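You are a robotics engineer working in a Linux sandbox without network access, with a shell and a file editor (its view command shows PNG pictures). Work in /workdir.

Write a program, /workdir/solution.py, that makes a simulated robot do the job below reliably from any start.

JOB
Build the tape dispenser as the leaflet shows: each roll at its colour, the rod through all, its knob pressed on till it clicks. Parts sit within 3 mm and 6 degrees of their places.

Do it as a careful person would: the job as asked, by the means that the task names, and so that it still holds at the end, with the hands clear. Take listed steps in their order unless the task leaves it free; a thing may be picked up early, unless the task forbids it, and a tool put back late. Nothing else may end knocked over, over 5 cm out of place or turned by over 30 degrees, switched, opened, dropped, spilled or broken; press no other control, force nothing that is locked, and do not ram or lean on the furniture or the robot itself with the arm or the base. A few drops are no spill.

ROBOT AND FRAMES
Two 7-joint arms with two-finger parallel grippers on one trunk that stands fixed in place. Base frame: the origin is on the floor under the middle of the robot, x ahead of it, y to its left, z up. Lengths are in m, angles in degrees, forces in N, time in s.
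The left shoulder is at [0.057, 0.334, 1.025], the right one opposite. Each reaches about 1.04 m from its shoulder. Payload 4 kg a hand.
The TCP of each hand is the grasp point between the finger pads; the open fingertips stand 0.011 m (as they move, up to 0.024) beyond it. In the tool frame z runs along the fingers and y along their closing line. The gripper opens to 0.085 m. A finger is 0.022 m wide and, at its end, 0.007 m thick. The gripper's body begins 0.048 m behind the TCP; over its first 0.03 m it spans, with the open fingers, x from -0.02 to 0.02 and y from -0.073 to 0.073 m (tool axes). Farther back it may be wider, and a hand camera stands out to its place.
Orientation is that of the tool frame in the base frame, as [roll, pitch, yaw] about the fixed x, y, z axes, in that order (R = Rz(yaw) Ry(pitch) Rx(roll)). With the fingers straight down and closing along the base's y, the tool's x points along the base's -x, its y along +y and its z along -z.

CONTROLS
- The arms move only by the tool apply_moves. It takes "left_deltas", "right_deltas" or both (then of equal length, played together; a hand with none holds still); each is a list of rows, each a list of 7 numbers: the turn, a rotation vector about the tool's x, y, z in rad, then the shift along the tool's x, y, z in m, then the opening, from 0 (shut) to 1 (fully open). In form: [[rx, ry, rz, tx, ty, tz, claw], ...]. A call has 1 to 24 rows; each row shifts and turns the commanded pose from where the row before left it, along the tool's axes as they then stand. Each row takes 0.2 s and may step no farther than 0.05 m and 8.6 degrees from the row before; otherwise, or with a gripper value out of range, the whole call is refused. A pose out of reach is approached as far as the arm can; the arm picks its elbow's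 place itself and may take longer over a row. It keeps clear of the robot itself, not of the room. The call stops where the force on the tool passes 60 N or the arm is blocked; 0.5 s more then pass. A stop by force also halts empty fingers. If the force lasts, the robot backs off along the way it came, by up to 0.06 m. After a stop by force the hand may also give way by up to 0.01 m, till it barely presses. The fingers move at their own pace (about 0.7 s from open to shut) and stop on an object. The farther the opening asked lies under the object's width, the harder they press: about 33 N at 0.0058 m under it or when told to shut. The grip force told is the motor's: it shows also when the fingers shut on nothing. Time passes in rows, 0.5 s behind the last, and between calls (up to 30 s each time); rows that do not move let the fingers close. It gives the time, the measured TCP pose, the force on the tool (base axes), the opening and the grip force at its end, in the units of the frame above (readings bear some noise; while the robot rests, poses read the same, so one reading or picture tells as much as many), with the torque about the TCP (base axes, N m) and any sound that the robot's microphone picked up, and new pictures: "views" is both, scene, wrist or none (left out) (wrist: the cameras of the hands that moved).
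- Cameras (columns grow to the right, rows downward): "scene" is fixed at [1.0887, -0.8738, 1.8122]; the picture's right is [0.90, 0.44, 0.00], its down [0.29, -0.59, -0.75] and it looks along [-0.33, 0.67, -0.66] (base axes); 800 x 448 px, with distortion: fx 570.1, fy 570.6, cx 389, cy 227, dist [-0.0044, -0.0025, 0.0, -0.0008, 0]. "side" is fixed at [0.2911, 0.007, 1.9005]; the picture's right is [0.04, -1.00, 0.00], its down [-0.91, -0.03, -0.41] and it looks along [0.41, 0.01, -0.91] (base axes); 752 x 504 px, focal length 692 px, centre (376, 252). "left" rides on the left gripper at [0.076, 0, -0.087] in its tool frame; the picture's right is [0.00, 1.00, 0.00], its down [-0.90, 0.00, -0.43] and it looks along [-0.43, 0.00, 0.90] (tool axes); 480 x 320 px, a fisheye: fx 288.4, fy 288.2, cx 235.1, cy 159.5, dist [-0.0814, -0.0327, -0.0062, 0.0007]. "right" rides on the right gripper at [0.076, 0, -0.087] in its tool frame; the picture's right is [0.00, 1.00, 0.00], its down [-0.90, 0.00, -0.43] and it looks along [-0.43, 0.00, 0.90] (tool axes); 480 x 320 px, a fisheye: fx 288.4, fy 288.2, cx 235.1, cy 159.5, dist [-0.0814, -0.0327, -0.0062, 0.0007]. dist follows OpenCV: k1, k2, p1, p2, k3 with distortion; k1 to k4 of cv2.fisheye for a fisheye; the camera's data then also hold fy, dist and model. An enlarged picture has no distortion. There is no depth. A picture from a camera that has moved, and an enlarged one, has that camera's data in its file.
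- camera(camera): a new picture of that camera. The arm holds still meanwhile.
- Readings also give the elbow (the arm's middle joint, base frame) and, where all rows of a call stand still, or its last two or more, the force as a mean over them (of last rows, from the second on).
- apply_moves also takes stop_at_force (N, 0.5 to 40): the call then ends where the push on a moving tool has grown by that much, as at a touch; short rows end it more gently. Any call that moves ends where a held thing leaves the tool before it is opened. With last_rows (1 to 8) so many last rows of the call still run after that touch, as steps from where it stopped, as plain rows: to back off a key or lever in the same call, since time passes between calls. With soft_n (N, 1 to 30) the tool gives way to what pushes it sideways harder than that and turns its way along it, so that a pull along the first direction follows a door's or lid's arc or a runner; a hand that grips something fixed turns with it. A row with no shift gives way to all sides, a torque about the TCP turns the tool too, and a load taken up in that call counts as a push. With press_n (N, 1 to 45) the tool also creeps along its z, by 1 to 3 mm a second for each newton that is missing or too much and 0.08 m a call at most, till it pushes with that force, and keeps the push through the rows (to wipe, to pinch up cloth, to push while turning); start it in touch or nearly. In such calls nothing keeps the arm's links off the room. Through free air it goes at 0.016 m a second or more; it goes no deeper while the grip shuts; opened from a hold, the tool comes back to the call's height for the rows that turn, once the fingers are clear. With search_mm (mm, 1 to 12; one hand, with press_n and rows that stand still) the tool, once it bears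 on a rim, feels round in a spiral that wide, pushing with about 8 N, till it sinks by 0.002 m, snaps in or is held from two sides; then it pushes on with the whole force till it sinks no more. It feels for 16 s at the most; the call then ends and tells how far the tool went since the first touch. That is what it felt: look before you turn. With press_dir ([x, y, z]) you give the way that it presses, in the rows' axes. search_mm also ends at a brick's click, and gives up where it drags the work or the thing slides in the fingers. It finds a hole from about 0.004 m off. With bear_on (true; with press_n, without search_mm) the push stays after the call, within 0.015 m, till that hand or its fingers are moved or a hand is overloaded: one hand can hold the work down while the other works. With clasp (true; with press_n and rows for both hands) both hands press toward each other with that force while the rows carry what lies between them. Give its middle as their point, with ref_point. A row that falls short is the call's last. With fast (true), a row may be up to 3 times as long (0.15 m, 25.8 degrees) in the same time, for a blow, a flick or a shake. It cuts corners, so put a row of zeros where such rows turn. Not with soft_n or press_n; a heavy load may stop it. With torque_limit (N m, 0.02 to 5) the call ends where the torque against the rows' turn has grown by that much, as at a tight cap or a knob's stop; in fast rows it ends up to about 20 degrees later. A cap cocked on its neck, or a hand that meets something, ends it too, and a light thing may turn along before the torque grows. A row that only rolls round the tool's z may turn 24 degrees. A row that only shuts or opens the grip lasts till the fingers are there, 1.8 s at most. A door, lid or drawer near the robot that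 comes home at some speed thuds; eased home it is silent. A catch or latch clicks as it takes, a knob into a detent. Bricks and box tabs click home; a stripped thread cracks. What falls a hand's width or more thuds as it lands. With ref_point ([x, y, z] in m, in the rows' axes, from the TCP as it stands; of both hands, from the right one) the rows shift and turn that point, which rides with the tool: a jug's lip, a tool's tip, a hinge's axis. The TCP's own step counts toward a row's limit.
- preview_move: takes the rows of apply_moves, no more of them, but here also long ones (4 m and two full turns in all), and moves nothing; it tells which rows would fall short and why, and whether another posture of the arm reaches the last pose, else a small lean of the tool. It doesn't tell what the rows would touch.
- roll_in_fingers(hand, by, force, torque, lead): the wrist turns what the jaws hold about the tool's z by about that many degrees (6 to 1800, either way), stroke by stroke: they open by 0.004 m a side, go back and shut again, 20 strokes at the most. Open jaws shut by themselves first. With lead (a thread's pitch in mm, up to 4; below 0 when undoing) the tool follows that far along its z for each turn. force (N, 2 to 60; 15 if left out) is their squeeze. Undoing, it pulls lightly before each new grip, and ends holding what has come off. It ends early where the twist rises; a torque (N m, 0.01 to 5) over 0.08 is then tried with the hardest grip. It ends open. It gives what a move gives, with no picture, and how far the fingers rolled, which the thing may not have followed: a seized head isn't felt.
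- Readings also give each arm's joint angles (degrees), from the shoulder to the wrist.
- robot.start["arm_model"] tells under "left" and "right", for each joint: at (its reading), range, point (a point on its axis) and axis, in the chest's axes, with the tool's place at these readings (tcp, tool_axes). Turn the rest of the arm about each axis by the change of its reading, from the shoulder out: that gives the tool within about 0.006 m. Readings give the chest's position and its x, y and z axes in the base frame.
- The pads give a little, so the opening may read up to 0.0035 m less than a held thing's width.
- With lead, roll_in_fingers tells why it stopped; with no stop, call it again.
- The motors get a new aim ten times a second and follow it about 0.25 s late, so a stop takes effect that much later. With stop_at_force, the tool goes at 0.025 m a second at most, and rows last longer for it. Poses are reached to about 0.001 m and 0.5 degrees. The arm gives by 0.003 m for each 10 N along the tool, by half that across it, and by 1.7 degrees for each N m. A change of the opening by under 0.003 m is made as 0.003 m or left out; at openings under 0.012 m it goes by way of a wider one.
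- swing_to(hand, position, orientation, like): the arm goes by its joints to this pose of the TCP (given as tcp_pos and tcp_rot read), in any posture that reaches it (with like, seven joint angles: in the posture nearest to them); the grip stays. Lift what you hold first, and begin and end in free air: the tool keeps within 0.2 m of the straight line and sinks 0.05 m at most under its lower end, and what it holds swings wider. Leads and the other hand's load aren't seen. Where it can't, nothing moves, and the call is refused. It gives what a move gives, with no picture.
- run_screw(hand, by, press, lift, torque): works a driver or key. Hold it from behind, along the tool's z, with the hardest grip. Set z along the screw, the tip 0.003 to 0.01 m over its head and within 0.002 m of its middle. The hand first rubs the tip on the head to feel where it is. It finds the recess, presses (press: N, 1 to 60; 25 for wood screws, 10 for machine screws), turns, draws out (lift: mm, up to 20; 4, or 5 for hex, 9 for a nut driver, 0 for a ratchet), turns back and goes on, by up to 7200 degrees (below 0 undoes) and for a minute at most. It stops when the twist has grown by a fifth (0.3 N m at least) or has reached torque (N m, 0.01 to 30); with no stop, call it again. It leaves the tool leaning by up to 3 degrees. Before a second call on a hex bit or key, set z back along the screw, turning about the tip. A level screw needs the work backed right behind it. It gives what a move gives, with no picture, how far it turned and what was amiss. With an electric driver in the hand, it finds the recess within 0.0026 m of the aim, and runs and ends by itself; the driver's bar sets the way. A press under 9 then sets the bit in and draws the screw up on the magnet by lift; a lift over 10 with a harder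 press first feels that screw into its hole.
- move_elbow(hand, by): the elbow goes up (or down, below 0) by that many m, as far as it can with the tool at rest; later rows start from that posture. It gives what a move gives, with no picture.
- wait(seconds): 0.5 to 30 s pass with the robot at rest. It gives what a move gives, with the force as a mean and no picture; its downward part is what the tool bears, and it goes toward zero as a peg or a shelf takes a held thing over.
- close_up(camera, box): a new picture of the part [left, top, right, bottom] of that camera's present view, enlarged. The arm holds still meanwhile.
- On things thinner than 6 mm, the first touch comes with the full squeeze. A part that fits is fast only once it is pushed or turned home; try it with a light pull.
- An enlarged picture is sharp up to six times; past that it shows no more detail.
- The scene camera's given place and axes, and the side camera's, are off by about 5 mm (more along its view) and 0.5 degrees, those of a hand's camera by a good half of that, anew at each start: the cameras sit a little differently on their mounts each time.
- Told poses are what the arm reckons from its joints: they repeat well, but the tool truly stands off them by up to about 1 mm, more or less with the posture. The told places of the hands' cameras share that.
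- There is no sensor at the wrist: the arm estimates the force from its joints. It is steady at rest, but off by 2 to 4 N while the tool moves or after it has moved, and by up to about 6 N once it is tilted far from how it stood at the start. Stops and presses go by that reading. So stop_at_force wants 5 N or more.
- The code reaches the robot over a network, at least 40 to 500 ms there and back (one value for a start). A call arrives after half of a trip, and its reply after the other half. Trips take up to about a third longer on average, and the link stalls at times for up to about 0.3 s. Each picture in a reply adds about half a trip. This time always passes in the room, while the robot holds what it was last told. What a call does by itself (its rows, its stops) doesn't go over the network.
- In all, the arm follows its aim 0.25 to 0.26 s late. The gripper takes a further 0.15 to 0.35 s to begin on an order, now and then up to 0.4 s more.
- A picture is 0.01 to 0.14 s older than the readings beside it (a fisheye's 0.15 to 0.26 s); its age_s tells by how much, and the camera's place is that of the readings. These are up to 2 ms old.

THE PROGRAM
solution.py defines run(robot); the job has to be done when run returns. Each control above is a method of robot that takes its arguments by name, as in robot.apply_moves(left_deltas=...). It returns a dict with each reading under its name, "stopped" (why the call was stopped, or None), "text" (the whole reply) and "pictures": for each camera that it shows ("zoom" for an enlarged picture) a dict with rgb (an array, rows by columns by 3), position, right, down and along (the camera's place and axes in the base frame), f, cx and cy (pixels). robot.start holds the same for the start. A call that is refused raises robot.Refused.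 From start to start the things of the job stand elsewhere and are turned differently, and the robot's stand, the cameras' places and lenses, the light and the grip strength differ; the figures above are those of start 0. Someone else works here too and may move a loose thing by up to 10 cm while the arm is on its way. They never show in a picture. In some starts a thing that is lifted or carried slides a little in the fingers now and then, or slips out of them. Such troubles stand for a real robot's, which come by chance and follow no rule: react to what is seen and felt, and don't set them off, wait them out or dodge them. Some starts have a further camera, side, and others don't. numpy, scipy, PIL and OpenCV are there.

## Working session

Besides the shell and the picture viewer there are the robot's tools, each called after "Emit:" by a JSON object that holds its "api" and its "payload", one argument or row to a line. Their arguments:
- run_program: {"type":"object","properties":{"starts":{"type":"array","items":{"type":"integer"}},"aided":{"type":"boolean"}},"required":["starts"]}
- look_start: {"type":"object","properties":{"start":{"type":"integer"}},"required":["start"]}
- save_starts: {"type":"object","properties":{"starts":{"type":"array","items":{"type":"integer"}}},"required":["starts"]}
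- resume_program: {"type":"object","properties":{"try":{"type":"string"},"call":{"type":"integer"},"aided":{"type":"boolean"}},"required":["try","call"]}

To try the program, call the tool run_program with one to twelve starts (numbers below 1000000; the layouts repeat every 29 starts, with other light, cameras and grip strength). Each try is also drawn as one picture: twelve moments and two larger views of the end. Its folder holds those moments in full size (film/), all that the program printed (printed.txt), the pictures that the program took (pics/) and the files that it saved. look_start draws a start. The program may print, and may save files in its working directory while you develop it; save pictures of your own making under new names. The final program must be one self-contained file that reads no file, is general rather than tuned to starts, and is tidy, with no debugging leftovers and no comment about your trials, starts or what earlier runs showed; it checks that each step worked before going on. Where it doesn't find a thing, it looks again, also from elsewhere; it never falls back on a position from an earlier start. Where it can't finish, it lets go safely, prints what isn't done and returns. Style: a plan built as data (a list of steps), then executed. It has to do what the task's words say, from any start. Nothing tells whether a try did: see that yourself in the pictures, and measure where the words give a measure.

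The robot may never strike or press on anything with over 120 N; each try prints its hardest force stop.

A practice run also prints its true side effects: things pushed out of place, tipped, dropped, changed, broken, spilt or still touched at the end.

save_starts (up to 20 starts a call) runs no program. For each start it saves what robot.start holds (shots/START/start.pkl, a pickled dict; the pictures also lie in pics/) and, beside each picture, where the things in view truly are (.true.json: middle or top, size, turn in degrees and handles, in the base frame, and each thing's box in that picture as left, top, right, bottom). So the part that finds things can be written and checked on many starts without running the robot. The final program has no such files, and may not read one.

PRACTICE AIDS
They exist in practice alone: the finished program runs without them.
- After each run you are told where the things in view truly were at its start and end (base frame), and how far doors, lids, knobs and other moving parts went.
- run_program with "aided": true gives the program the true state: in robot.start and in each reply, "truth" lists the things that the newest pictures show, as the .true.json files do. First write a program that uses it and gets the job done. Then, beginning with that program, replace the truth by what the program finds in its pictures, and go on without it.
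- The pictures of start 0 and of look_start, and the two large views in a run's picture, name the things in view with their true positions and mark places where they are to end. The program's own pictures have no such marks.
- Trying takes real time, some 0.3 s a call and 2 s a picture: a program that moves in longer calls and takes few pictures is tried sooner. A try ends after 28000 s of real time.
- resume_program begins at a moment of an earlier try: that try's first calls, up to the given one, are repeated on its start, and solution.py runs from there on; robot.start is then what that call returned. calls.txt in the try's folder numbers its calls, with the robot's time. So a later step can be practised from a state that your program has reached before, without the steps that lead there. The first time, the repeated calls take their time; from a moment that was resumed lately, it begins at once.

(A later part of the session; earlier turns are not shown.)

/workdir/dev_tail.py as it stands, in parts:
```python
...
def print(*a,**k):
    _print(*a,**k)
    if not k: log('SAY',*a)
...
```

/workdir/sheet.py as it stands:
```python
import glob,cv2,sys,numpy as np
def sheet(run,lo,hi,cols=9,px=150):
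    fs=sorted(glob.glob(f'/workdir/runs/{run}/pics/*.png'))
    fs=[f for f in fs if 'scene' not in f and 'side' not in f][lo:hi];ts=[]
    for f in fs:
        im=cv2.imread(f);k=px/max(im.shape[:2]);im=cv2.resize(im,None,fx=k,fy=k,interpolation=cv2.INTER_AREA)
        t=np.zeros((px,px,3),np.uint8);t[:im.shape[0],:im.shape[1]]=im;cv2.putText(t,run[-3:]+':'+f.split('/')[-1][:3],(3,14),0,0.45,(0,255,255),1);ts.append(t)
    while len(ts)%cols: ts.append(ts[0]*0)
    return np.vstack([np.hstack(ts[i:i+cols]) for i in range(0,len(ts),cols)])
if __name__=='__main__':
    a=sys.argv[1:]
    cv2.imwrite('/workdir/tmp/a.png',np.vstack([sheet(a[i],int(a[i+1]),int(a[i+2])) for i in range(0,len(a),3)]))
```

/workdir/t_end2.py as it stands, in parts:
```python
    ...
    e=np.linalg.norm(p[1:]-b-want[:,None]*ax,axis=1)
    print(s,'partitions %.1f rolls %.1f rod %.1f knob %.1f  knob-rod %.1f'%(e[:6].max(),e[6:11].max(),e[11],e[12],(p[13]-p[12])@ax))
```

View /workdir/tmp/s118.png

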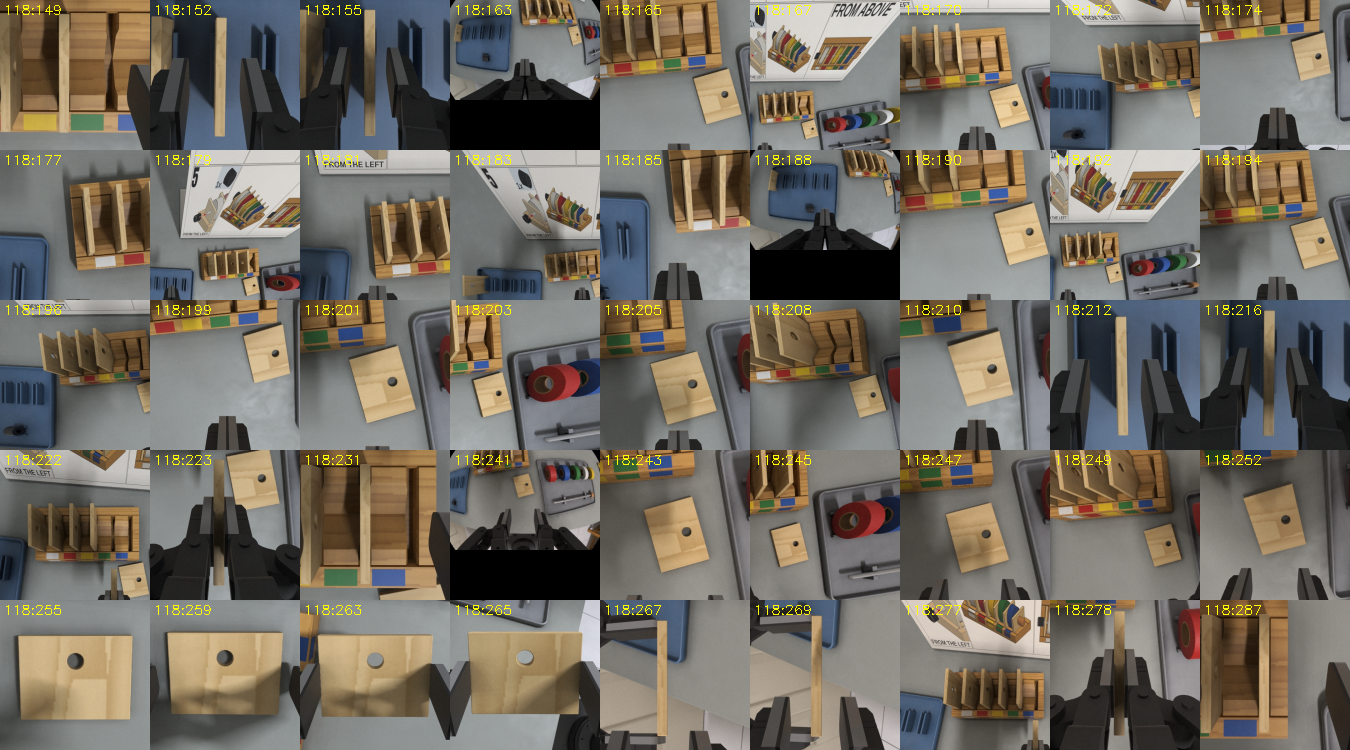

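View /workdir/tmp/s117.png

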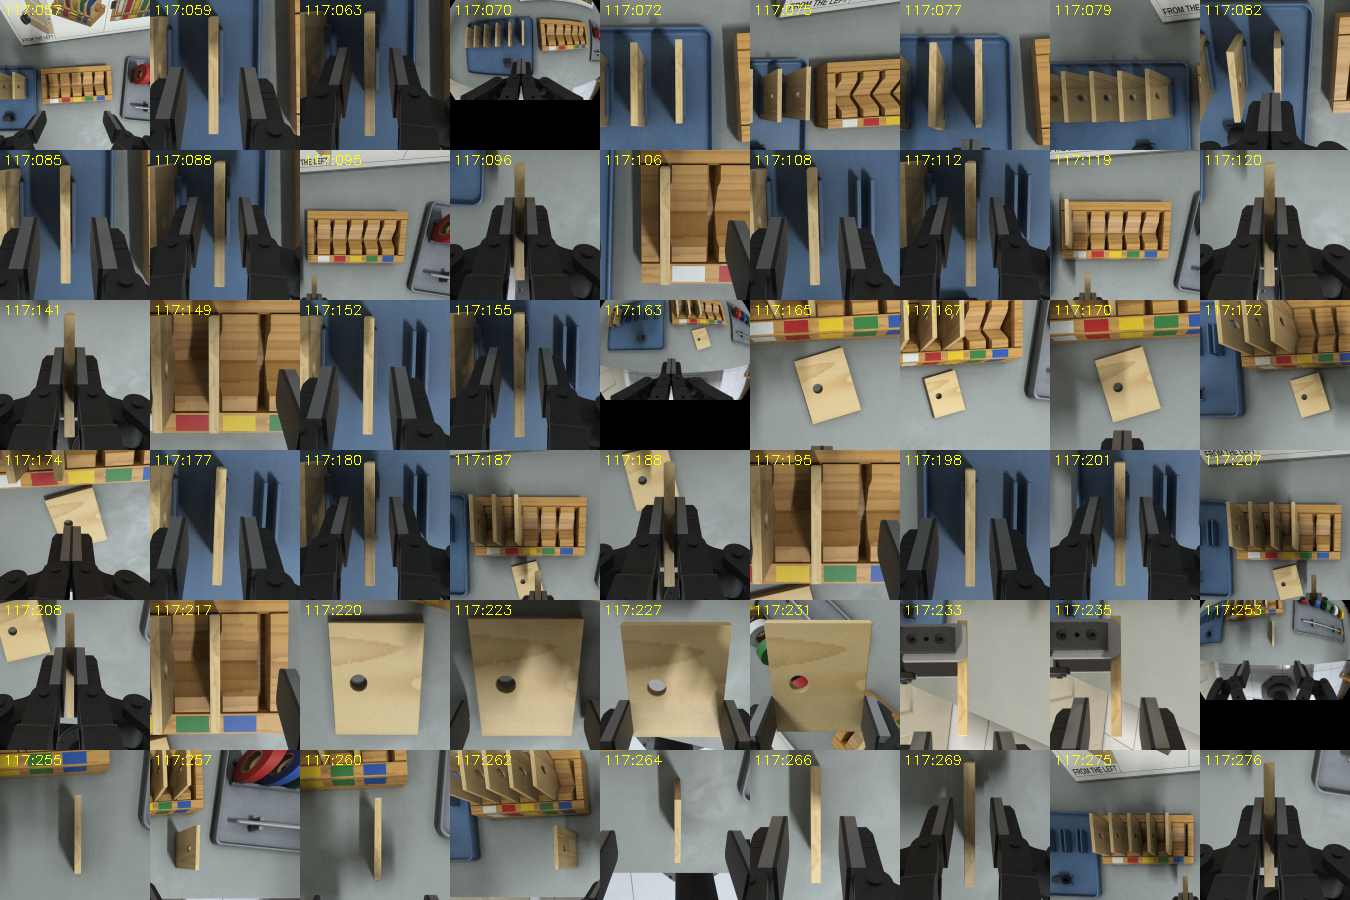

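View /workdir/tmp/a.png

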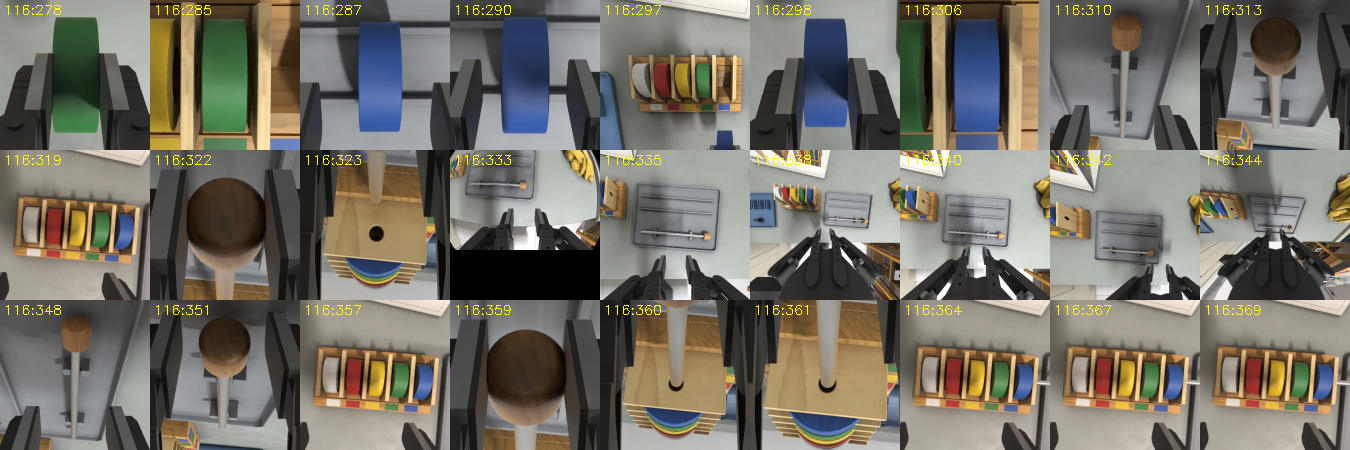

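Emit:
{"api": "run_program", "payload": {
  "starts": [124,125,126,127,128,129,131,133,135,138],
  "aided": false
}}

```text
start 124: the program ran to its end; ended at 640 s after 369 calls; force stops 0; side effects: none; picture: runs/035_start124/film.png
truly, at the start (base frame, m): dispenser base middle [0.746, 0.105, 0.752], turned -89.0 degrees; partition middle [0.727, 0.452, 0.771], turned -89.0 degrees; partition middle [0.727, 0.414, 0.771], turned -89.0 degrees; partition middle [0.728, 0.376, 0.771], turned -89.0 degrees; partition middle [0.728, 0.338, 0.771], turned -89.0 degrees; partition middle [0.729, 0.3, 0.771], turned -89.0 degrees; partition middle [0.729, 0.262, 0.771], turned -89.0 degrees; satin roll middle [0.729, -0.242, 0.772], turned -75.0 degrees; satin roll middle [0.69, -0.094, 0.772], turned -75.0 degrees; satin roll middle [0.742, -0.291, 0.772], turned -75.0 degrees; satin roll middle [0.716, -0.193, 0.772], turned -75.0 degrees; satin roll middle [0.703, -0.143, 0.772], turned -75.0 degrees; steel rod middle [0.624, -0.218, 0.758], turned -165.0 degrees; rod knob middle [0.637, 0.31, 0.755], turned 1.0 degrees; satin roll tray middle [0.679, -0.203, 0.749], turned -75.0 degrees; partition tray middle [0.693, 0.357, 0.748], turned -89.0 degrees
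truly, at the end (base frame, m): dispenser base middle [0.749, 0.105, 0.752], turned -89.0 degrees; partition middle [0.75, 0.019, 0.775], turned -89.0 degrees; partition middle [0.749, 0.053, 0.775], turned -89.0 degrees; partition middle [0.749, 0.088, 0.775], turned -89.0 degrees; partition middle [0.748, 0.122, 0.775], turned -89.0 degrees; partition middle [0.747, 0.157, 0.775], turned -89.0 degrees; partition middle [0.746, 0.192, 0.775], turned -89.0 degrees; satin roll middle [0.747, 0.175, 0.782], turned -89.0 degrees; satin roll middle [0.748, 0.14, 0.782], turned -89.0 degrees; satin roll middle [0.749, 0.105, 0.782], turned -89.0 degrees; satin roll middle [0.749, 0.071, 0.782], turned -89.0 degrees; satin roll middle [0.75, 0.037, 0.782], turned -89.0 degrees; steel rod middle [0.748, 0.102, 0.785], turned -179.0 degrees; rod knob middle [0.746, 0.208, 0.785], turned 1.0 degrees; partition tray middle [0.693, 0.355, 0.748], turned -89.0 degrees; yellow t-shirt middle [0.778, -0.556, 0.77], its own corners (two of the hem, then the upper outer ends) [[0.767, -0.524, 0.749], [0.76, -0.55, 0.741], [0.692, -0.614, 0.741], [0.878, -0.529, 0.742]], the middle of its top edge [0.795, -0.6, 0.742], 21% lying open
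The dispenser is built.

start 125: the program ran to its end; ended at 583 s after 370 calls; force stops 0; side effects: none; picture: runs/035_start125/film.png
truly, at the start (base frame, m): dispenser base middle [0.716, 0.153, 0.752], turned -85.0 degrees; partition middle [0.735, 0.505, 0.771], turned -90.0 degrees; partition middle [0.735, 0.467, 0.771], turned -90.0 degrees; partition middle [0.735, 0.429, 0.771], turned -90.0 degrees; partition middle [0.735, 0.391, 0.771], turned -90.0 degrees; partition middle [0.735, 0.353, 0.771], turned -90.0 degrees; partition middle [0.735, 0.315, 0.771], turned -90.0 degrees; satin roll middle [0.738, -0.184, 0.772], turned -82.0 degrees; satin roll middle [0.715, -0.032, 0.772], turned -82.0 degrees; satin roll middle [0.745, -0.234, 0.772], turned -82.0 degrees; satin roll middle [0.73, -0.133, 0.772], turned -82.0 degrees; satin roll middle [0.723, -0.083, 0.772], turned -82.0 degrees; steel rod middle [0.636, -0.148, 0.758], turned -172.0 degrees; rod knob middle [0.643, 0.364, 0.755], turned 0.0 degrees; satin roll tray middle [0.692, -0.139, 0.749], turned -82.0 degrees; partition tray middle [0.7, 0.41, 0.748], turned -90.0 degrees
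truly, at the end (base frame, m): dispenser base middle [0.717, 0.153, 0.752], turned -85.0 degrees; partition middle [0.725, 0.067, 0.775], turned -85.0 degrees; partition middle [0.722, 0.101, 0.775], turned -85.0 degrees; partition middle [0.719, 0.136, 0.775], turned -85.0 degrees; partition middle [0.716, 0.17, 0.775], turned -85.0 degrees; partition middle [0.713, 0.205, 0.775], turned -85.0 degrees; partition middle [0.71, 0.239, 0.775], turned -85.0 degrees; satin roll middle [0.711, 0.222, 0.782], turned -85.0 degrees; satin roll middle [0.714, 0.188, 0.782], turned -85.0 degrees; satin roll middle [0.717, 0.153, 0.782], turned -85.0 degrees; satin roll middle [0.72, 0.118, 0.782], turned -85.0 degrees; satin roll middle [0.724, 0.084, 0.782], turned -85.0 degrees; steel rod middle [0.717, 0.15, 0.785], turned -175.0 degrees; rod knob middle [0.708, 0.256, 0.785], turned 5.0 degrees; partition tray middle [0.7, 0.41, 0.748], turned -90.0 degrees; yellow t-shirt middle [0.778, -0.506, 0.77], its own corners (two of the hem, then the upper outer ends) [[0.767, -0.474, 0.749], [0.76, -0.5, 0.741], [0.692, -0.564, 0.741], [0.878, -0.479, 0.742]], the middle of its top edge [0.795, -0.55, 0.742], 21% lying open
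The dispenser is built.

start 126: the program ran to its end; ended at 710 s after 429 calls; force stops 0; side effects: none; picture: runs/035_start126/film.png
truly, at the start (base frame, m): dispenser base middle [0.744, 0.094, 0.752], turned -98.0 degrees; partition middle [0.722, 0.46, 0.771], turned -90.0 degrees; partition middle [0.722, 0.422, 0.771], turned -90.0 degrees; partition middle [0.722, 0.384, 0.771], turned -90.0 degrees; partition middle [0.722, 0.346, 0.771], turned -90.0 degrees; partition middle [0.722, 0.308, 0.771], turned -90.0 degrees; partition middle [0.721, 0.27, 0.771], turned -90.0 degrees; satin roll middle [0.738, -0.238, 0.772], turned -88.0 degrees; satin roll middle [0.733, -0.085, 0.772], turned -88.0 degrees; satin roll middle [0.739, -0.289, 0.772], turned -88.0 degrees; satin roll middle [0.736, -0.187, 0.772], turned -88.0 degrees; satin roll middle [0.734, -0.136, 0.772], turned -88.0 degrees; steel rod middle [0.641, -0.191, 0.758], turned -178.0 degrees; rod knob middle [0.63, 0.319, 0.755], turned 0.0 degrees; satin roll tray middle [0.697, -0.188, 0.749], turned -88.0 degrees
truly, at the end (base frame, m): dispenser base middle [0.746, 0.095, 0.752], turned -98.0 degrees; partition middle [0.735, 0.009, 0.775], turned -98.0 degrees; partition middle [0.739, 0.043, 0.775], turned -98.0 degrees; partition middle [0.744, 0.077, 0.775], turned -98.0 degrees; partition middle [0.748, 0.112, 0.775], turned -98.0 degrees; partition middle [0.753, 0.146, 0.775], turned -98.0 degrees; partition middle [0.757, 0.181, 0.775], turned -98.0 degrees; satin roll middle [0.755, 0.162, 0.782], turned -98.0 degrees; satin roll middle [0.751, 0.129, 0.782], turned -98.0 degrees; satin roll middle [0.746, 0.095, 0.782], turned -98.0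 degrees; satin roll middle [0.742, 0.06, 0.782], turned -98.0 degrees; satin roll middle [0.737, 0.026, 0.782], turned -98.0 degrees; steel rod middle [0.745, 0.091, 0.785], turned 172.0 degrees; rod knob middle [0.76, 0.196, 0.785], turned -8.0 degrees; partition tray middle [0.688, 0.364, 0.748], turned -90.0 degrees; yellow t-shirt middle [0.778, -0.556, 0.77], its own corners (two of the hem, then the upper outer ends) [[0.767, -0.524, 0.749], [0.76, -0.55, 0.741], [0.692, -0.614, 0.741], [0.878, -0.529, 0.742]], the middle of its top edge [0.795, -0.6, 0.742], 21% lying open
partition into slot 2: the partition slipped out of the left hand
While clearing the left hand: the left hand did not get where it was sent
partition into slot 4: the partition slipped out of the left hand
roll onto mark 4: the green roll slipped out of the right hand
The dispenser is built.

start 127: the program ran to its end; ended at 667 s after 394 calls; force stops 0; side effects: none; picture: runs/035_start127/film.png
truly, at the start (base frame, m): dispenser base middle [0.716, 0.099, 0.752], turned -81.0 degrees; partition middle [0.728, 0.454, 0.771], turned -91.0 degrees; partition middle [0.727, 0.416, 0.771], turned -91.0 degrees; partition middle [0.727, 0.378, 0.771], turned -91.0 degrees; partition middle [0.726, 0.34, 0.771], turned -91.0 degrees; partition middle [0.725, 0.302, 0.771], turned -91.0 degrees; partition middle [0.724, 0.264, 0.771], turned -91.0 degrees; satin roll middle [0.716, -0.227, 0.772], turned -94.0 degrees; satin roll middle [0.726, -0.074, 0.772], turned -94.0 degrees; satin roll middle [0.713, -0.278, 0.772], turned -94.0 degrees; satin roll middle [0.719, -0.176, 0.772], turned -94.0 degrees; satin roll middle [0.723, -0.125, 0.772], turned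 -94.0 degrees; steel rod middle [0.624, -0.171, 0.758], turned 176.0 degrees; rod knob middle [0.634, 0.314, 0.755], turned -1.0 degrees
truly, at the end (base frame, m): dispenser base middle [0.718, 0.099, 0.752], turned -82.0 degrees; partition middle [0.73, 0.013, 0.775], turned -82.0 degrees; partition middle [0.725, 0.048, 0.775], turned -82.0 degrees; partition middle [0.721, 0.082, 0.775], turned -82.0 degrees; partition middle [0.716, 0.116, 0.775], turned -82.0 degrees; partition middle [0.711, 0.15, 0.775], turned -82.0 degrees; partition middle [0.706, 0.185, 0.775], turned -82.0 degrees; satin roll middle [0.709, 0.167, 0.782], turned -82.0 degrees; satin roll middle [0.713, 0.134, 0.782], turned -82.0 degrees; satin roll middle [0.718, 0.099, 0.782], turned -82.0 degrees; satin roll middle [0.723, 0.065, 0.782], turned -82.0 degrees; satin roll middle [0.728, 0.031, 0.782], turned -82.0 degrees; steel rod middle [0.718, 0.095, 0.785], turned -172.0 degrees; rod knob middle [0.704, 0.2, 0.785], turned 8.0 degrees; partition tray middle [0.691, 0.358, 0.748], turned -91.0 degrees; yellow t-shirt middle [0.778, -0.556, 0.77], its own corners (two of the hem, then the upper outer ends) [[0.767, -0.524, 0.749], [0.76, -0.55, 0.741], [0.692, -0.614, 0.741], [0.878, -0.529, 0.742]], the middle of its top edge [0.795, -0.6, 0.742], 21% lying open
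The dispenser is built.

start 128: the program ran to its end; ended at 735 s after 403 calls; force stops 0; side effects: none; picture: runs/035_start128/film.png
truly, at the start (base frame, m): dispenser base middle [0.745, 0.106, 0.752], turned -86.0 degrees; partition middle [0.735, 0.455, 0.771], turned -90.0 degrees; partition middle [0.735, 0.417, 0.771], turned -90.0 degrees; partition middle [0.735, 0.379, 0.771], turned -90.0 degrees; partition middle [0.735, 0.341, 0.771], turned -90.0 degrees; partition middle [0.735, 0.303, 0.771], turned -90.0 degrees; partition middle [0.735, 0.265, 0.771], turned -90.0 degrees; satin roll middle [0.74, -0.234, 0.772], turned -81.0 degrees; satin roll middle [0.716, -0.083, 0.772], turned -81.0 degrees; satin roll middle [0.749, -0.285, 0.772], turned -81.0 degrees; satin roll middle [0.732, -0.184, 0.772], turned -81.0 degrees; satin roll middle [0.724, -0.134, 0.772], turned -81.0 degrees; steel rod middle [0.638, -0.201, 0.758], turned -171.0 degrees; rod knob middle [0.643, 0.314, 0.755], turned 0.0 degrees
truly, at the end (base frame, m): dispenser base middle [0.748, 0.107, 0.752], turned -86.0 degrees; partition middle [0.754, 0.02, 0.775], turned -85.0 degrees; partition middle [0.751, 0.055, 0.775], turned -86.0 degrees; partition middle [0.749, 0.089, 0.775], turned -86.0 degrees; partition middle [0.747, 0.124, 0.775], turned -86.0 degrees; partition middle [0.744, 0.158, 0.775], turned -86.0 degrees; partition middle [0.741, 0.193, 0.775], turned -86.0 degrees; satin roll middle [0.742, 0.176, 0.782], turned -86.0 degrees; satin roll middle [0.745, 0.141, 0.782], turned -86.0 degrees; satin roll middle [0.748, 0.107, 0.782], turned -86.0 degrees; satin roll middle [0.75, 0.072, 0.782], turned -86.0 degrees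; satin roll middle [0.753, 0.038, 0.782], turned -86.0 degrees; steel rod middle [0.747, 0.104, 0.785], turned -176.0 degrees; rod knob middle [0.74, 0.21, 0.785], turned 4.0 degrees; partition tray middle [0.7, 0.359, 0.748], turned -90.0 degrees; yellow t-shirt middle [0.778, -0.556, 0.77], its own corners (two of the hem, then the upper outer ends) [[0.767, -0.524, 0.749], [0.76, -0.55, 0.741], [0.692, -0.614, 0.741], [0.878, -0.529, 0.742]], the middle of its top edge [0.795, -0.6, 0.742], 21% lying open
The dispenser is built.

start 129: the program ran to its end; ended at 535 s after 371 calls; force stops 0; side effects: none; picture: runs/035_start129/film.png
truly, at the start (base frame, m): dispenser base middle [0.711, -0.01, 0.752], turned -86.0 degrees; partition middle [0.735, 0.355, 0.771], turned -90.0 degrees; partition middle [0.735, 0.317, 0.771], turned -90.0 degrees; partition middle [0.735, 0.279, 0.771], turned -90.0 degrees; partition middle [0.735, 0.241, 0.771], turned -90.0 degrees; partition middle [0.735, 0.203, 0.771], turned -90.0 degrees; partition middle [0.735, 0.165, 0.771], turned -90.0 degrees; satin roll middle [0.733, -0.339, 0.772], turned -86.0 degrees; satin roll middle [0.722, -0.187, 0.772], turned -86.0 degrees; satin roll middle [0.736, -0.39, 0.772], turned -86.0 degrees; satin roll middle [0.729, -0.288, 0.772], turned -86.0 degrees; satin roll middle [0.725, -0.238, 0.772], turned -86.0 degrees; steel rod middle [0.634, -0.296, 0.758], turned -176.0 degrees; rod knob middle [0.643, 0.214, 0.755], turned 0.0 degrees; satin roll tray middle [0.691, -0.291, 0.749], turned -86.0 degrees
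truly, at the end (base frame, m): dispenser base middle [0.715, -0.01, 0.752], turned -87.0 degrees; partition middle [0.72, -0.097, 0.775], turned -87.0 degrees; partition middle [0.718, -0.062, 0.775], turned -87.0 degrees; partition middle [0.716, -0.027, 0.775], turned -87.0 degrees; partition middle [0.714, 0.007, 0.775], turned -87.0 degrees; partition middle [0.712, 0.042, 0.775], turned -87.0 degrees; partition middle [0.71, 0.076, 0.775], turned -87.0 degrees; satin roll middle [0.711, 0.059, 0.782], turned -87.0 degrees; satin roll middle [0.713, 0.024, 0.782], turned -87.0 degrees; satin roll middle [0.715, -0.011, 0.782], turned -87.0 degrees; satin roll middle [0.717, -0.045, 0.782], turned -87.0 degrees; satin roll middle [0.719, -0.08, 0.782], turned -87.0 degrees; steel rod middle [0.714, -0.013, 0.785], turned -177.0 degrees; rod knob middle [0.707, 0.093, 0.785], turned 4.0 degrees; satin roll tray middle [0.69, -0.291, 0.749], turned -86.0 degrees; partition tray middle [0.7, 0.26, 0.748], turned -90.0 degrees
The dispenser is built.

start 131: the program ran to its end; ended at 806 s after 432 calls; force stops 0; side effects: none; picture: runs/035_start131/film.png
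truly, at the start (base frame, m): dispenser base middle [0.717, 0.07, 0.752], turned -81.0 degrees; partition middle [0.673, 0.455, 0.771], turned -75.0 degrees; partition middle [0.683, 0.418, 0.771], turned -75.0 degrees; partition middle [0.693, 0.381, 0.771], turned -75.0 degrees; partition middle [0.702, 0.345, 0.771], turned -75.0 degrees; partition middle [0.712, 0.308, 0.771], turned -75.0 degrees; partition middle [0.722, 0.271, 0.771], turned -75.0 degrees; satin roll middle [0.737, -0.243, 0.772], turned -89.0 degrees; satin roll middle [0.735, -0.09, 0.772], turned -89.0 degrees; satin roll middle [0.738, -0.294, 0.772], turned -89.0 degrees; satin roll middle [0.736, -0.192, 0.772], turned -89.0 degrees; satin roll middle [0.736, -0.141, 0.772], turned -89.0 degrees; steel rod middle [0.641, -0.194, 0.758], turned -179.0 degrees; rod knob middle [0.621, 0.295, 0.755], turned 15.0 degrees; satin roll tray middle [0.698, -0.193, 0.749], turned -89.0 degrees; partition tray middle [0.664, 0.354, 0.748], turned -75.0 degrees
truly, at the end (base frame, m): dispenser base middle [0.721, 0.07, 0.752], turned -81.0 degrees; partition middle [0.733, -0.016, 0.775], turned -81.0 degrees; partition middle [0.728, 0.018, 0.775], turned -82.0 degrees; partition middle [0.723, 0.053, 0.775], turned -81.0 degrees; partition middle [0.718, 0.087, 0.775], turned -82.0 degrees; partition middle [0.713, 0.121, 0.775], turned -82.0 degrees; partition middle [0.707, 0.155, 0.775], turned -81.0 degrees; satin roll middle [0.71, 0.139, 0.782], turned -81.0 degrees; satin roll middle [0.715, 0.104, 0.782], turned -81.0 degrees; satin roll middle [0.721, 0.07, 0.782], turned -81.0 degrees; satin roll middle [0.726, 0.036, 0.782], turned -81.0 degrees; satin roll middle [0.731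, 0.001, 0.782], turned -81.0 degrees; steel rod middle [0.72, 0.067, 0.785], turned -172.0 degrees; rod knob middle [0.704, 0.171, 0.785], turned 8.0 degrees; partition tray middle [0.664, 0.355, 0.748], turned -75.0 degrees; yellow t-shirt middle [0.778, -0.556, 0.77], its own corners (two of the hem, then the upper outer ends) [[0.767, -0.524, 0.749], [0.76, -0.55, 0.741], [0.692, -0.614, 0.741], [0.878, -0.529, 0.742]], the middle of its top edge [0.795, -0.6, 0.742], 21% lying open
partition into slot 5: the partition slipped out of the left hand
rod through all: the rod's tip cannot be brought before the hole
The dispenser is built.

start 133: the program ran to its end; ended at 638 s after 367 calls; force stops 0; side effects: none; picture: runs/035_start133/film.png
truly, at the start (base frame, m): dispenser base middle [0.723, -0.004, 0.752], turned -101.0 degrees; partition middle [0.714, 0.359, 0.771], turned -97.0 degrees; partition middle [0.709, 0.321, 0.771], turned -97.0 degrees; partition middle [0.705, 0.283, 0.771], turned -97.0 degrees; partition middle [0.701, 0.245, 0.771], turned -97.0 degrees; partition middle [0.696, 0.208, 0.771], turned -97.0 degrees; partition middle [0.692, 0.17, 0.771], turned -97.0 degrees; satin roll middle [0.709, -0.331, 0.772], turned -96.0 degrees; satin roll middle [0.723, -0.178, 0.772], turned -96.0 degrees; satin roll middle [0.704, -0.381, 0.772], turned -96.0 degrees; satin roll middle [0.713, -0.28, 0.772], turned -96.0 degrees; satin roll middle [0.718, -0.229, 0.772], turned -96.0 degrees; steel rod middle [0.619, -0.272, 0.758], turned 174.0 degrees; rod knob middle [0.607, 0.229, 0.755], turned -7.0 degrees; satin roll tray middle [0.675, -0.276, 0.749], turned -96.0 degrees; partition tray middle [0.668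, 0.268, 0.748], turned -97.0 degrees
truly, at the end (base frame, m): dispenser base middle [0.727, -0.004, 0.752], turned -100.0 degrees; partition middle [0.711, -0.089, 0.775], turned -101.0 degrees; partition middle [0.718, -0.055, 0.775], turned -101.0 degrees; partition middle [0.724, -0.021, 0.775], turned -101.0 degrees; partition middle [0.731, 0.013, 0.775], turned -101.0 degrees; partition middle [0.737, 0.047, 0.775], turned -100.0 degrees; partition middle [0.744, 0.081, 0.775], turned -101.0 degrees; satin roll middle [0.74, 0.064, 0.782], turned -100.0 degrees; satin roll middle [0.734, 0.03, 0.782], turned -100.0 degrees; satin roll middle [0.727, -0.005, 0.782], turned -100.0 degrees; satin roll middle [0.721, -0.039, 0.782], turned -100.0 degrees; satin roll middle [0.715, -0.072, 0.782], turned -100.0 degrees; steel rod middle [0.726, -0.008, 0.785], turned 169.0 degrees; rod knob middle [0.747, 0.096, 0.785], turned 169.0 degrees; satin roll tray middle [0.674, -0.276, 0.749], turned -96.0 degrees; partition tray middle [0.668, 0.268, 0.748], turned -97.0 degrees
The dispenser is built.

start 135: the program ran to its end; ended at 657 s after 383 calls; force stops 0; side effects: none; picture: runs/035_start135/film.png
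truly, at the start (base frame, m): dispenser base middle [0.723, 0.109, 0.752], turned -91.0 degrees; partition middle [0.735, 0.455, 0.771], turned -90.0 degrees; partition middle [0.735, 0.417, 0.771], turned -90.0 degrees; partition middle [0.735, 0.379, 0.771], turned -90.0 degrees; partition middle [0.735, 0.341, 0.771], turned -90.0 degrees; partition middle [0.735, 0.303, 0.771], turned -90.0 degrees; partition middle [0.735, 0.265, 0.771], turned -90.0 degrees; satin roll middle [0.706, -0.245, 0.772], turned -89.0 degrees; satin roll middle [0.704, -0.092, 0.772], turned -89.0 degrees; satin roll middle [0.706, -0.296, 0.772], turned -89.0 degrees; satin roll middle [0.705, -0.194, 0.772], turned -89.0 degrees; satin roll middle [0.704, -0.143, 0.772], turned -89.0 degrees; steel rod middle [0.61, -0.196, 0.758], turned -179.0 degrees; rod knob middle [0.643, 0.314, 0.755], turned 0.0 degrees; partition tray middle [0.7, 0.36, 0.748], turned -90.0 degrees
truly, at the end (base frame, m): dispenser base middle [0.726, 0.109, 0.752], turned -90.0 degrees; partition middle [0.726, 0.022, 0.775], turned -90.0 degrees; partition middle [0.726, 0.057, 0.775], turned -90.0 degrees; partition middle [0.727, 0.092, 0.775], turned -90.0 degrees; partition middle [0.726, 0.126, 0.775], turned -90.0 degrees; partition middle [0.726, 0.161, 0.775], turned -90.0 degrees; partition middle [0.726, 0.196, 0.775], turned -90.0 degrees; satin roll middle [0.726, 0.178, 0.782], turned -90.0 degrees; satin roll middle [0.726, 0.144, 0.782], turned -90.0 degrees; satin roll middle [0.726, 0.109, 0.782], turned -90.0 degrees; satin roll middle [0.726, 0.075, 0.782], turned -90.0 degrees; satin roll middle [0.727, 0.039, 0.782], turned -90.0 degrees; steel rod middle [0.726, 0.105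, 0.785], turned 180.0 degrees; rod knob middle [0.727, 0.211, 0.785], turned -1.0 degrees; partition tray middle [0.7, 0.36, 0.748], turned -90.0 degrees; yellow t-shirt middle [0.778, -0.556, 0.77], its own corners (two of the hem, then the upper outer ends) [[0.767, -0.524, 0.749], [0.76, -0.55, 0.741], [0.692, -0.614, 0.741], [0.878, -0.529, 0.742]], the middle of its top edge [0.795, -0.6, 0.742], 21% lying open
roll onto mark 5: the blue roll slipped out of the right hand
The dispenser is built.

start 138: the program ran to its end; ended at 643 s after 367 calls; force stops 0; side effects: none; picture: runs/035_start138/film.png
truly, at the start (base frame, m): dispenser base middle [0.709, 0.193, 0.752], turned -111.0 degrees; partition middle [0.735, 0.555, 0.771], turned -90.0 degrees; partition middle [0.735, 0.517, 0.771], turned -90.0 degrees; partition middle [0.735, 0.479, 0.771], turned -90.0 degrees; partition middle [0.735, 0.441, 0.771], turned -90.0 degrees; partition middle [0.735, 0.403, 0.771], turned -90.0 degrees; partition middle [0.735, 0.365, 0.771], turned -90.0 degrees; satin roll middle [0.708, -0.137, 0.772], turned -91.0 degrees; satin roll middle [0.71, 0.016, 0.772], turned -91.0 degrees; satin roll middle [0.707, -0.188, 0.772], turned -91.0 degrees; satin roll middle [0.709, -0.086, 0.772], turned -91.0 degrees; satin roll middle [0.71, -0.035, 0.772], turned -91.0 degrees; steel rod middle [0.614, -0.086, 0.758], turned 179.0 degrees; rod knob middle [0.643, 0.414, 0.755], turned 0.0 degrees; partition tray middle [0.7, 0.46, 0.748], turned -90.0 degrees; yellow t-shirt middle [0.778, -0.456, 0.77], its own corners (two of the hem, then the upper outer ends) [[0.767, -0.424, 0.749], [0.76, -0.45, 0.741], [0.692, -0.514, 0.741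], [0.878, -0.429, 0.742]], the middle of its top edge [0.795, -0.5, 0.742], 21% lying open
truly, at the end (base frame, m): dispenser base middle [0.713, 0.194, 0.752], turned -110.0 degrees; partition middle [0.683, 0.113, 0.775], turned -110.0 degrees; partition middle [0.695, 0.145, 0.775], turned -110.0 degrees; partition middle [0.707, 0.178, 0.775], turned -110.0 degrees; partition middle [0.718, 0.211, 0.775], turned -109.0 degrees; partition middle [0.73, 0.244, 0.775], turned -110.0 degrees; partition middle [0.741, 0.276, 0.775], turned -110.0 degrees; satin roll middle [0.736, 0.26, 0.782], turned -110.0 degrees; satin roll middle [0.724, 0.227, 0.782], turned -110.0 degrees; satin roll middle [0.713, 0.195, 0.782], turned -110.0 degrees; satin roll middle [0.701, 0.162, 0.782], turned -110.0 degrees; satin roll middle [0.689, 0.128, 0.782], turned -110.0 degrees; steel rod middle [0.71, 0.19, 0.785], turned 160.0 degrees; rod knob middle [0.747, 0.289, 0.785], turned 160.0 degrees; partition tray middle [0.7, 0.46, 0.748], turned -90.0 degrees; yellow t-shirt middle [0.778, -0.456, 0.77], its own corners (two of the hem, then the upper outer ends) [[0.767, -0.424, 0.749], [0.76, -0.45, 0.741], [0.692, -0.514, 0.741], [0.878, -0.429, 0.742]], the middle of its top edge [0.795, -0.5, 0.742], 21% lying open
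The dispenser is built.
```

```bash
cd /workdir && python - <<'E'
import numpy as np,glob,cv2
D={124:"749 105|750 19|749 53|749 88|748 122|747 157|746 192|747 175|748 140|749 105|749 71|750 37|748 102|746 208",
125:"717 153|725 67|722 101|719 136|716 170|713 205|710 239|711 222|714 188|717 153|720 118|724 84|717 150|708 256",
126:"746 95|735 9|739 43|744 77|748 112|753 146|757 181|755 162|751 129|746 95|742 60|737 26|745 91|760 196",
127:"718 99|730 13|725 48|721 82|716 116|711 150|706 185|709 167|713 134|718 99|723 65|728 31|718 95|704 200",
128:"748 107|754 20|751 55|749 89|747 124|744 158|741 193|742 176|745 141|748 107|750 72|753 38|747 104|740 210",
129:"715 -10|720 -97|718 -62|716 -27|714 7|712 42|710 76|711 59|713 24|715 -11|717 -45|719 -80|714 -13|707 93",
131:"721 70|733 -16|728 18|723 53|718 87|713 121|707 155|710 139|715 104|721 70|726 36|731 1|720 67|704 171",
133:"727 -4|711 -89|718 -55|724 -21|731 13|737 47|744 81|740 64|734 30|727 -5|721 -39|715 -72|726 -8|747 96",
135:"726 109|726 22|726 57|727 92|726 126|726 161|726 196|726 178|726 144|726 109|726 75|727 39|726 105|727 211",
138:"713 194|683 113|695 145|707 178|718 211|730 244|741 276|736 260|724 227|713 195|701 162|689 128|710 190|747 289"}
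tiles=[]
for s,t in D.items():
    p=np.array([list(map(float,q.split())) for q in t.split('|')]);b=p[0];ax=p[6]-p[1];ax/=np.linalg.norm(ax)
    want=np.r_[34.7*(np.arange(6)-2.5),34.7*(2-np.arange(5)),-2.75,103.25]
    e=np.linalg.norm(p[1:]-b-want[:,None]*ax,axis=1)
    print(s,'partitions %.1f rolls %.1f rod %.1f knob %.1f  knob-rod %.1f'%(e[:6].max(),e[6:11].max(),e[11],e[12],(p[13]-p[12])@ax))
    im=cv2.imread(sorted(glob.glob(f'runs/035_start{s}/pics/*_zoom.png'))[-6]);k=220/max(im.shape[:2]);im=cv2.resize(im,None,fx=k,fy=k,interpolation=cv2.INTER_AREA)
    T=np.zeros((220,224,3),np.uint8);T[:im.shape[0],:im.shape[1]]=im;cv2.putText(T,str(s),(5,20),0,0.6,(255,255,255),2);tiles.append(T)
top=np.vstack([np.hstack(tiles[:5]),np.hstack(tiles[5:])])
# the first look for a part after each slip: whole pictures taken after the survey
from sheet import sheet
ts=[]
for run in ('034_start119','034_start120','035_start126','035_start131','035_start135'):
    fs=[f for f in sorted(glob.glob(f'runs/{run}/pics/*.png')) if int(f.split('/')[-1][:3])>64 and ('_left' in f or '_right' in f)]
    for f in fs:
        if run.endswith('120') and '/168' in f: continue
        im=cv2.resize(cv2.imread(f)[:230,90:400],(224,166),interpolation=cv2.INTER_AREA);cv2.putText(im,run[-3:]+':'+f.split('/')[-1][:3],(3,160),0,0.5,(0,255,255),1);ts.append(im)
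while len(ts)%5: ts.append(ts[0]*0)
cv2.imwrite('tmp/end10.png',np.vstack([top]+[np.hstack(ts[i:i+5]) for i in range(0,len(ts),5)]))
E
cmp solution.py runs/035_start138/solution.py && cmp solution.py runs/034_start112/solution.py && echo same file
```

```text
124 partitions 1.2 rolls 1.5 rod 1.1 knob 0.7  knob-rod 106.0
125 partitions 0.7 rolls 1.0 rod 0.4 knob 0.1  knob-rod 106.4
126 partitions 0.8 rolls 1.8 rod 1.4 knob 1.7  knob-rod 106.1
127 partitions 0.6 rolls 0.9 rod 1.3 knob 1.3  knob-rod 105.9
128 partitions 0.9 rolls 0.8 rod 1.2 knob 0.3  knob-rod 106.2
129 partitions 0.6 rolls 1.0 rod 1.2 knob 2.0  knob-rod 106.2
131 partitions 1.2 rolls 0.8 rod 1.4 knob 1.8  knob-rod 105.2
133 partitions 0.9 rolls 1.2 rod 1.4 knob 1.4  knob-rod 106.1
135 partitions 1.1 rolls 1.2 rod 1.2 knob 1.6  knob-rod 106.0
138 partitions 1.2 rolls 1.0 rod 2.5 knob 2.4  knob-rod 105.7
same file
```

View /workdir/tmp/end10.png

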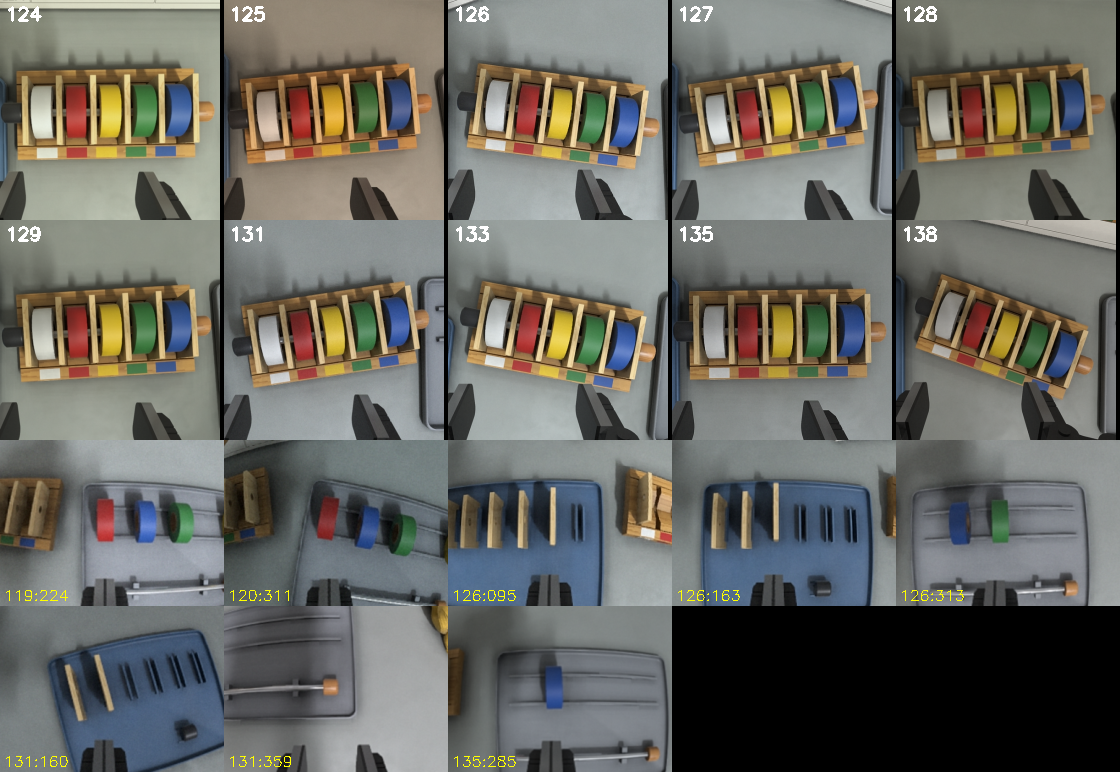

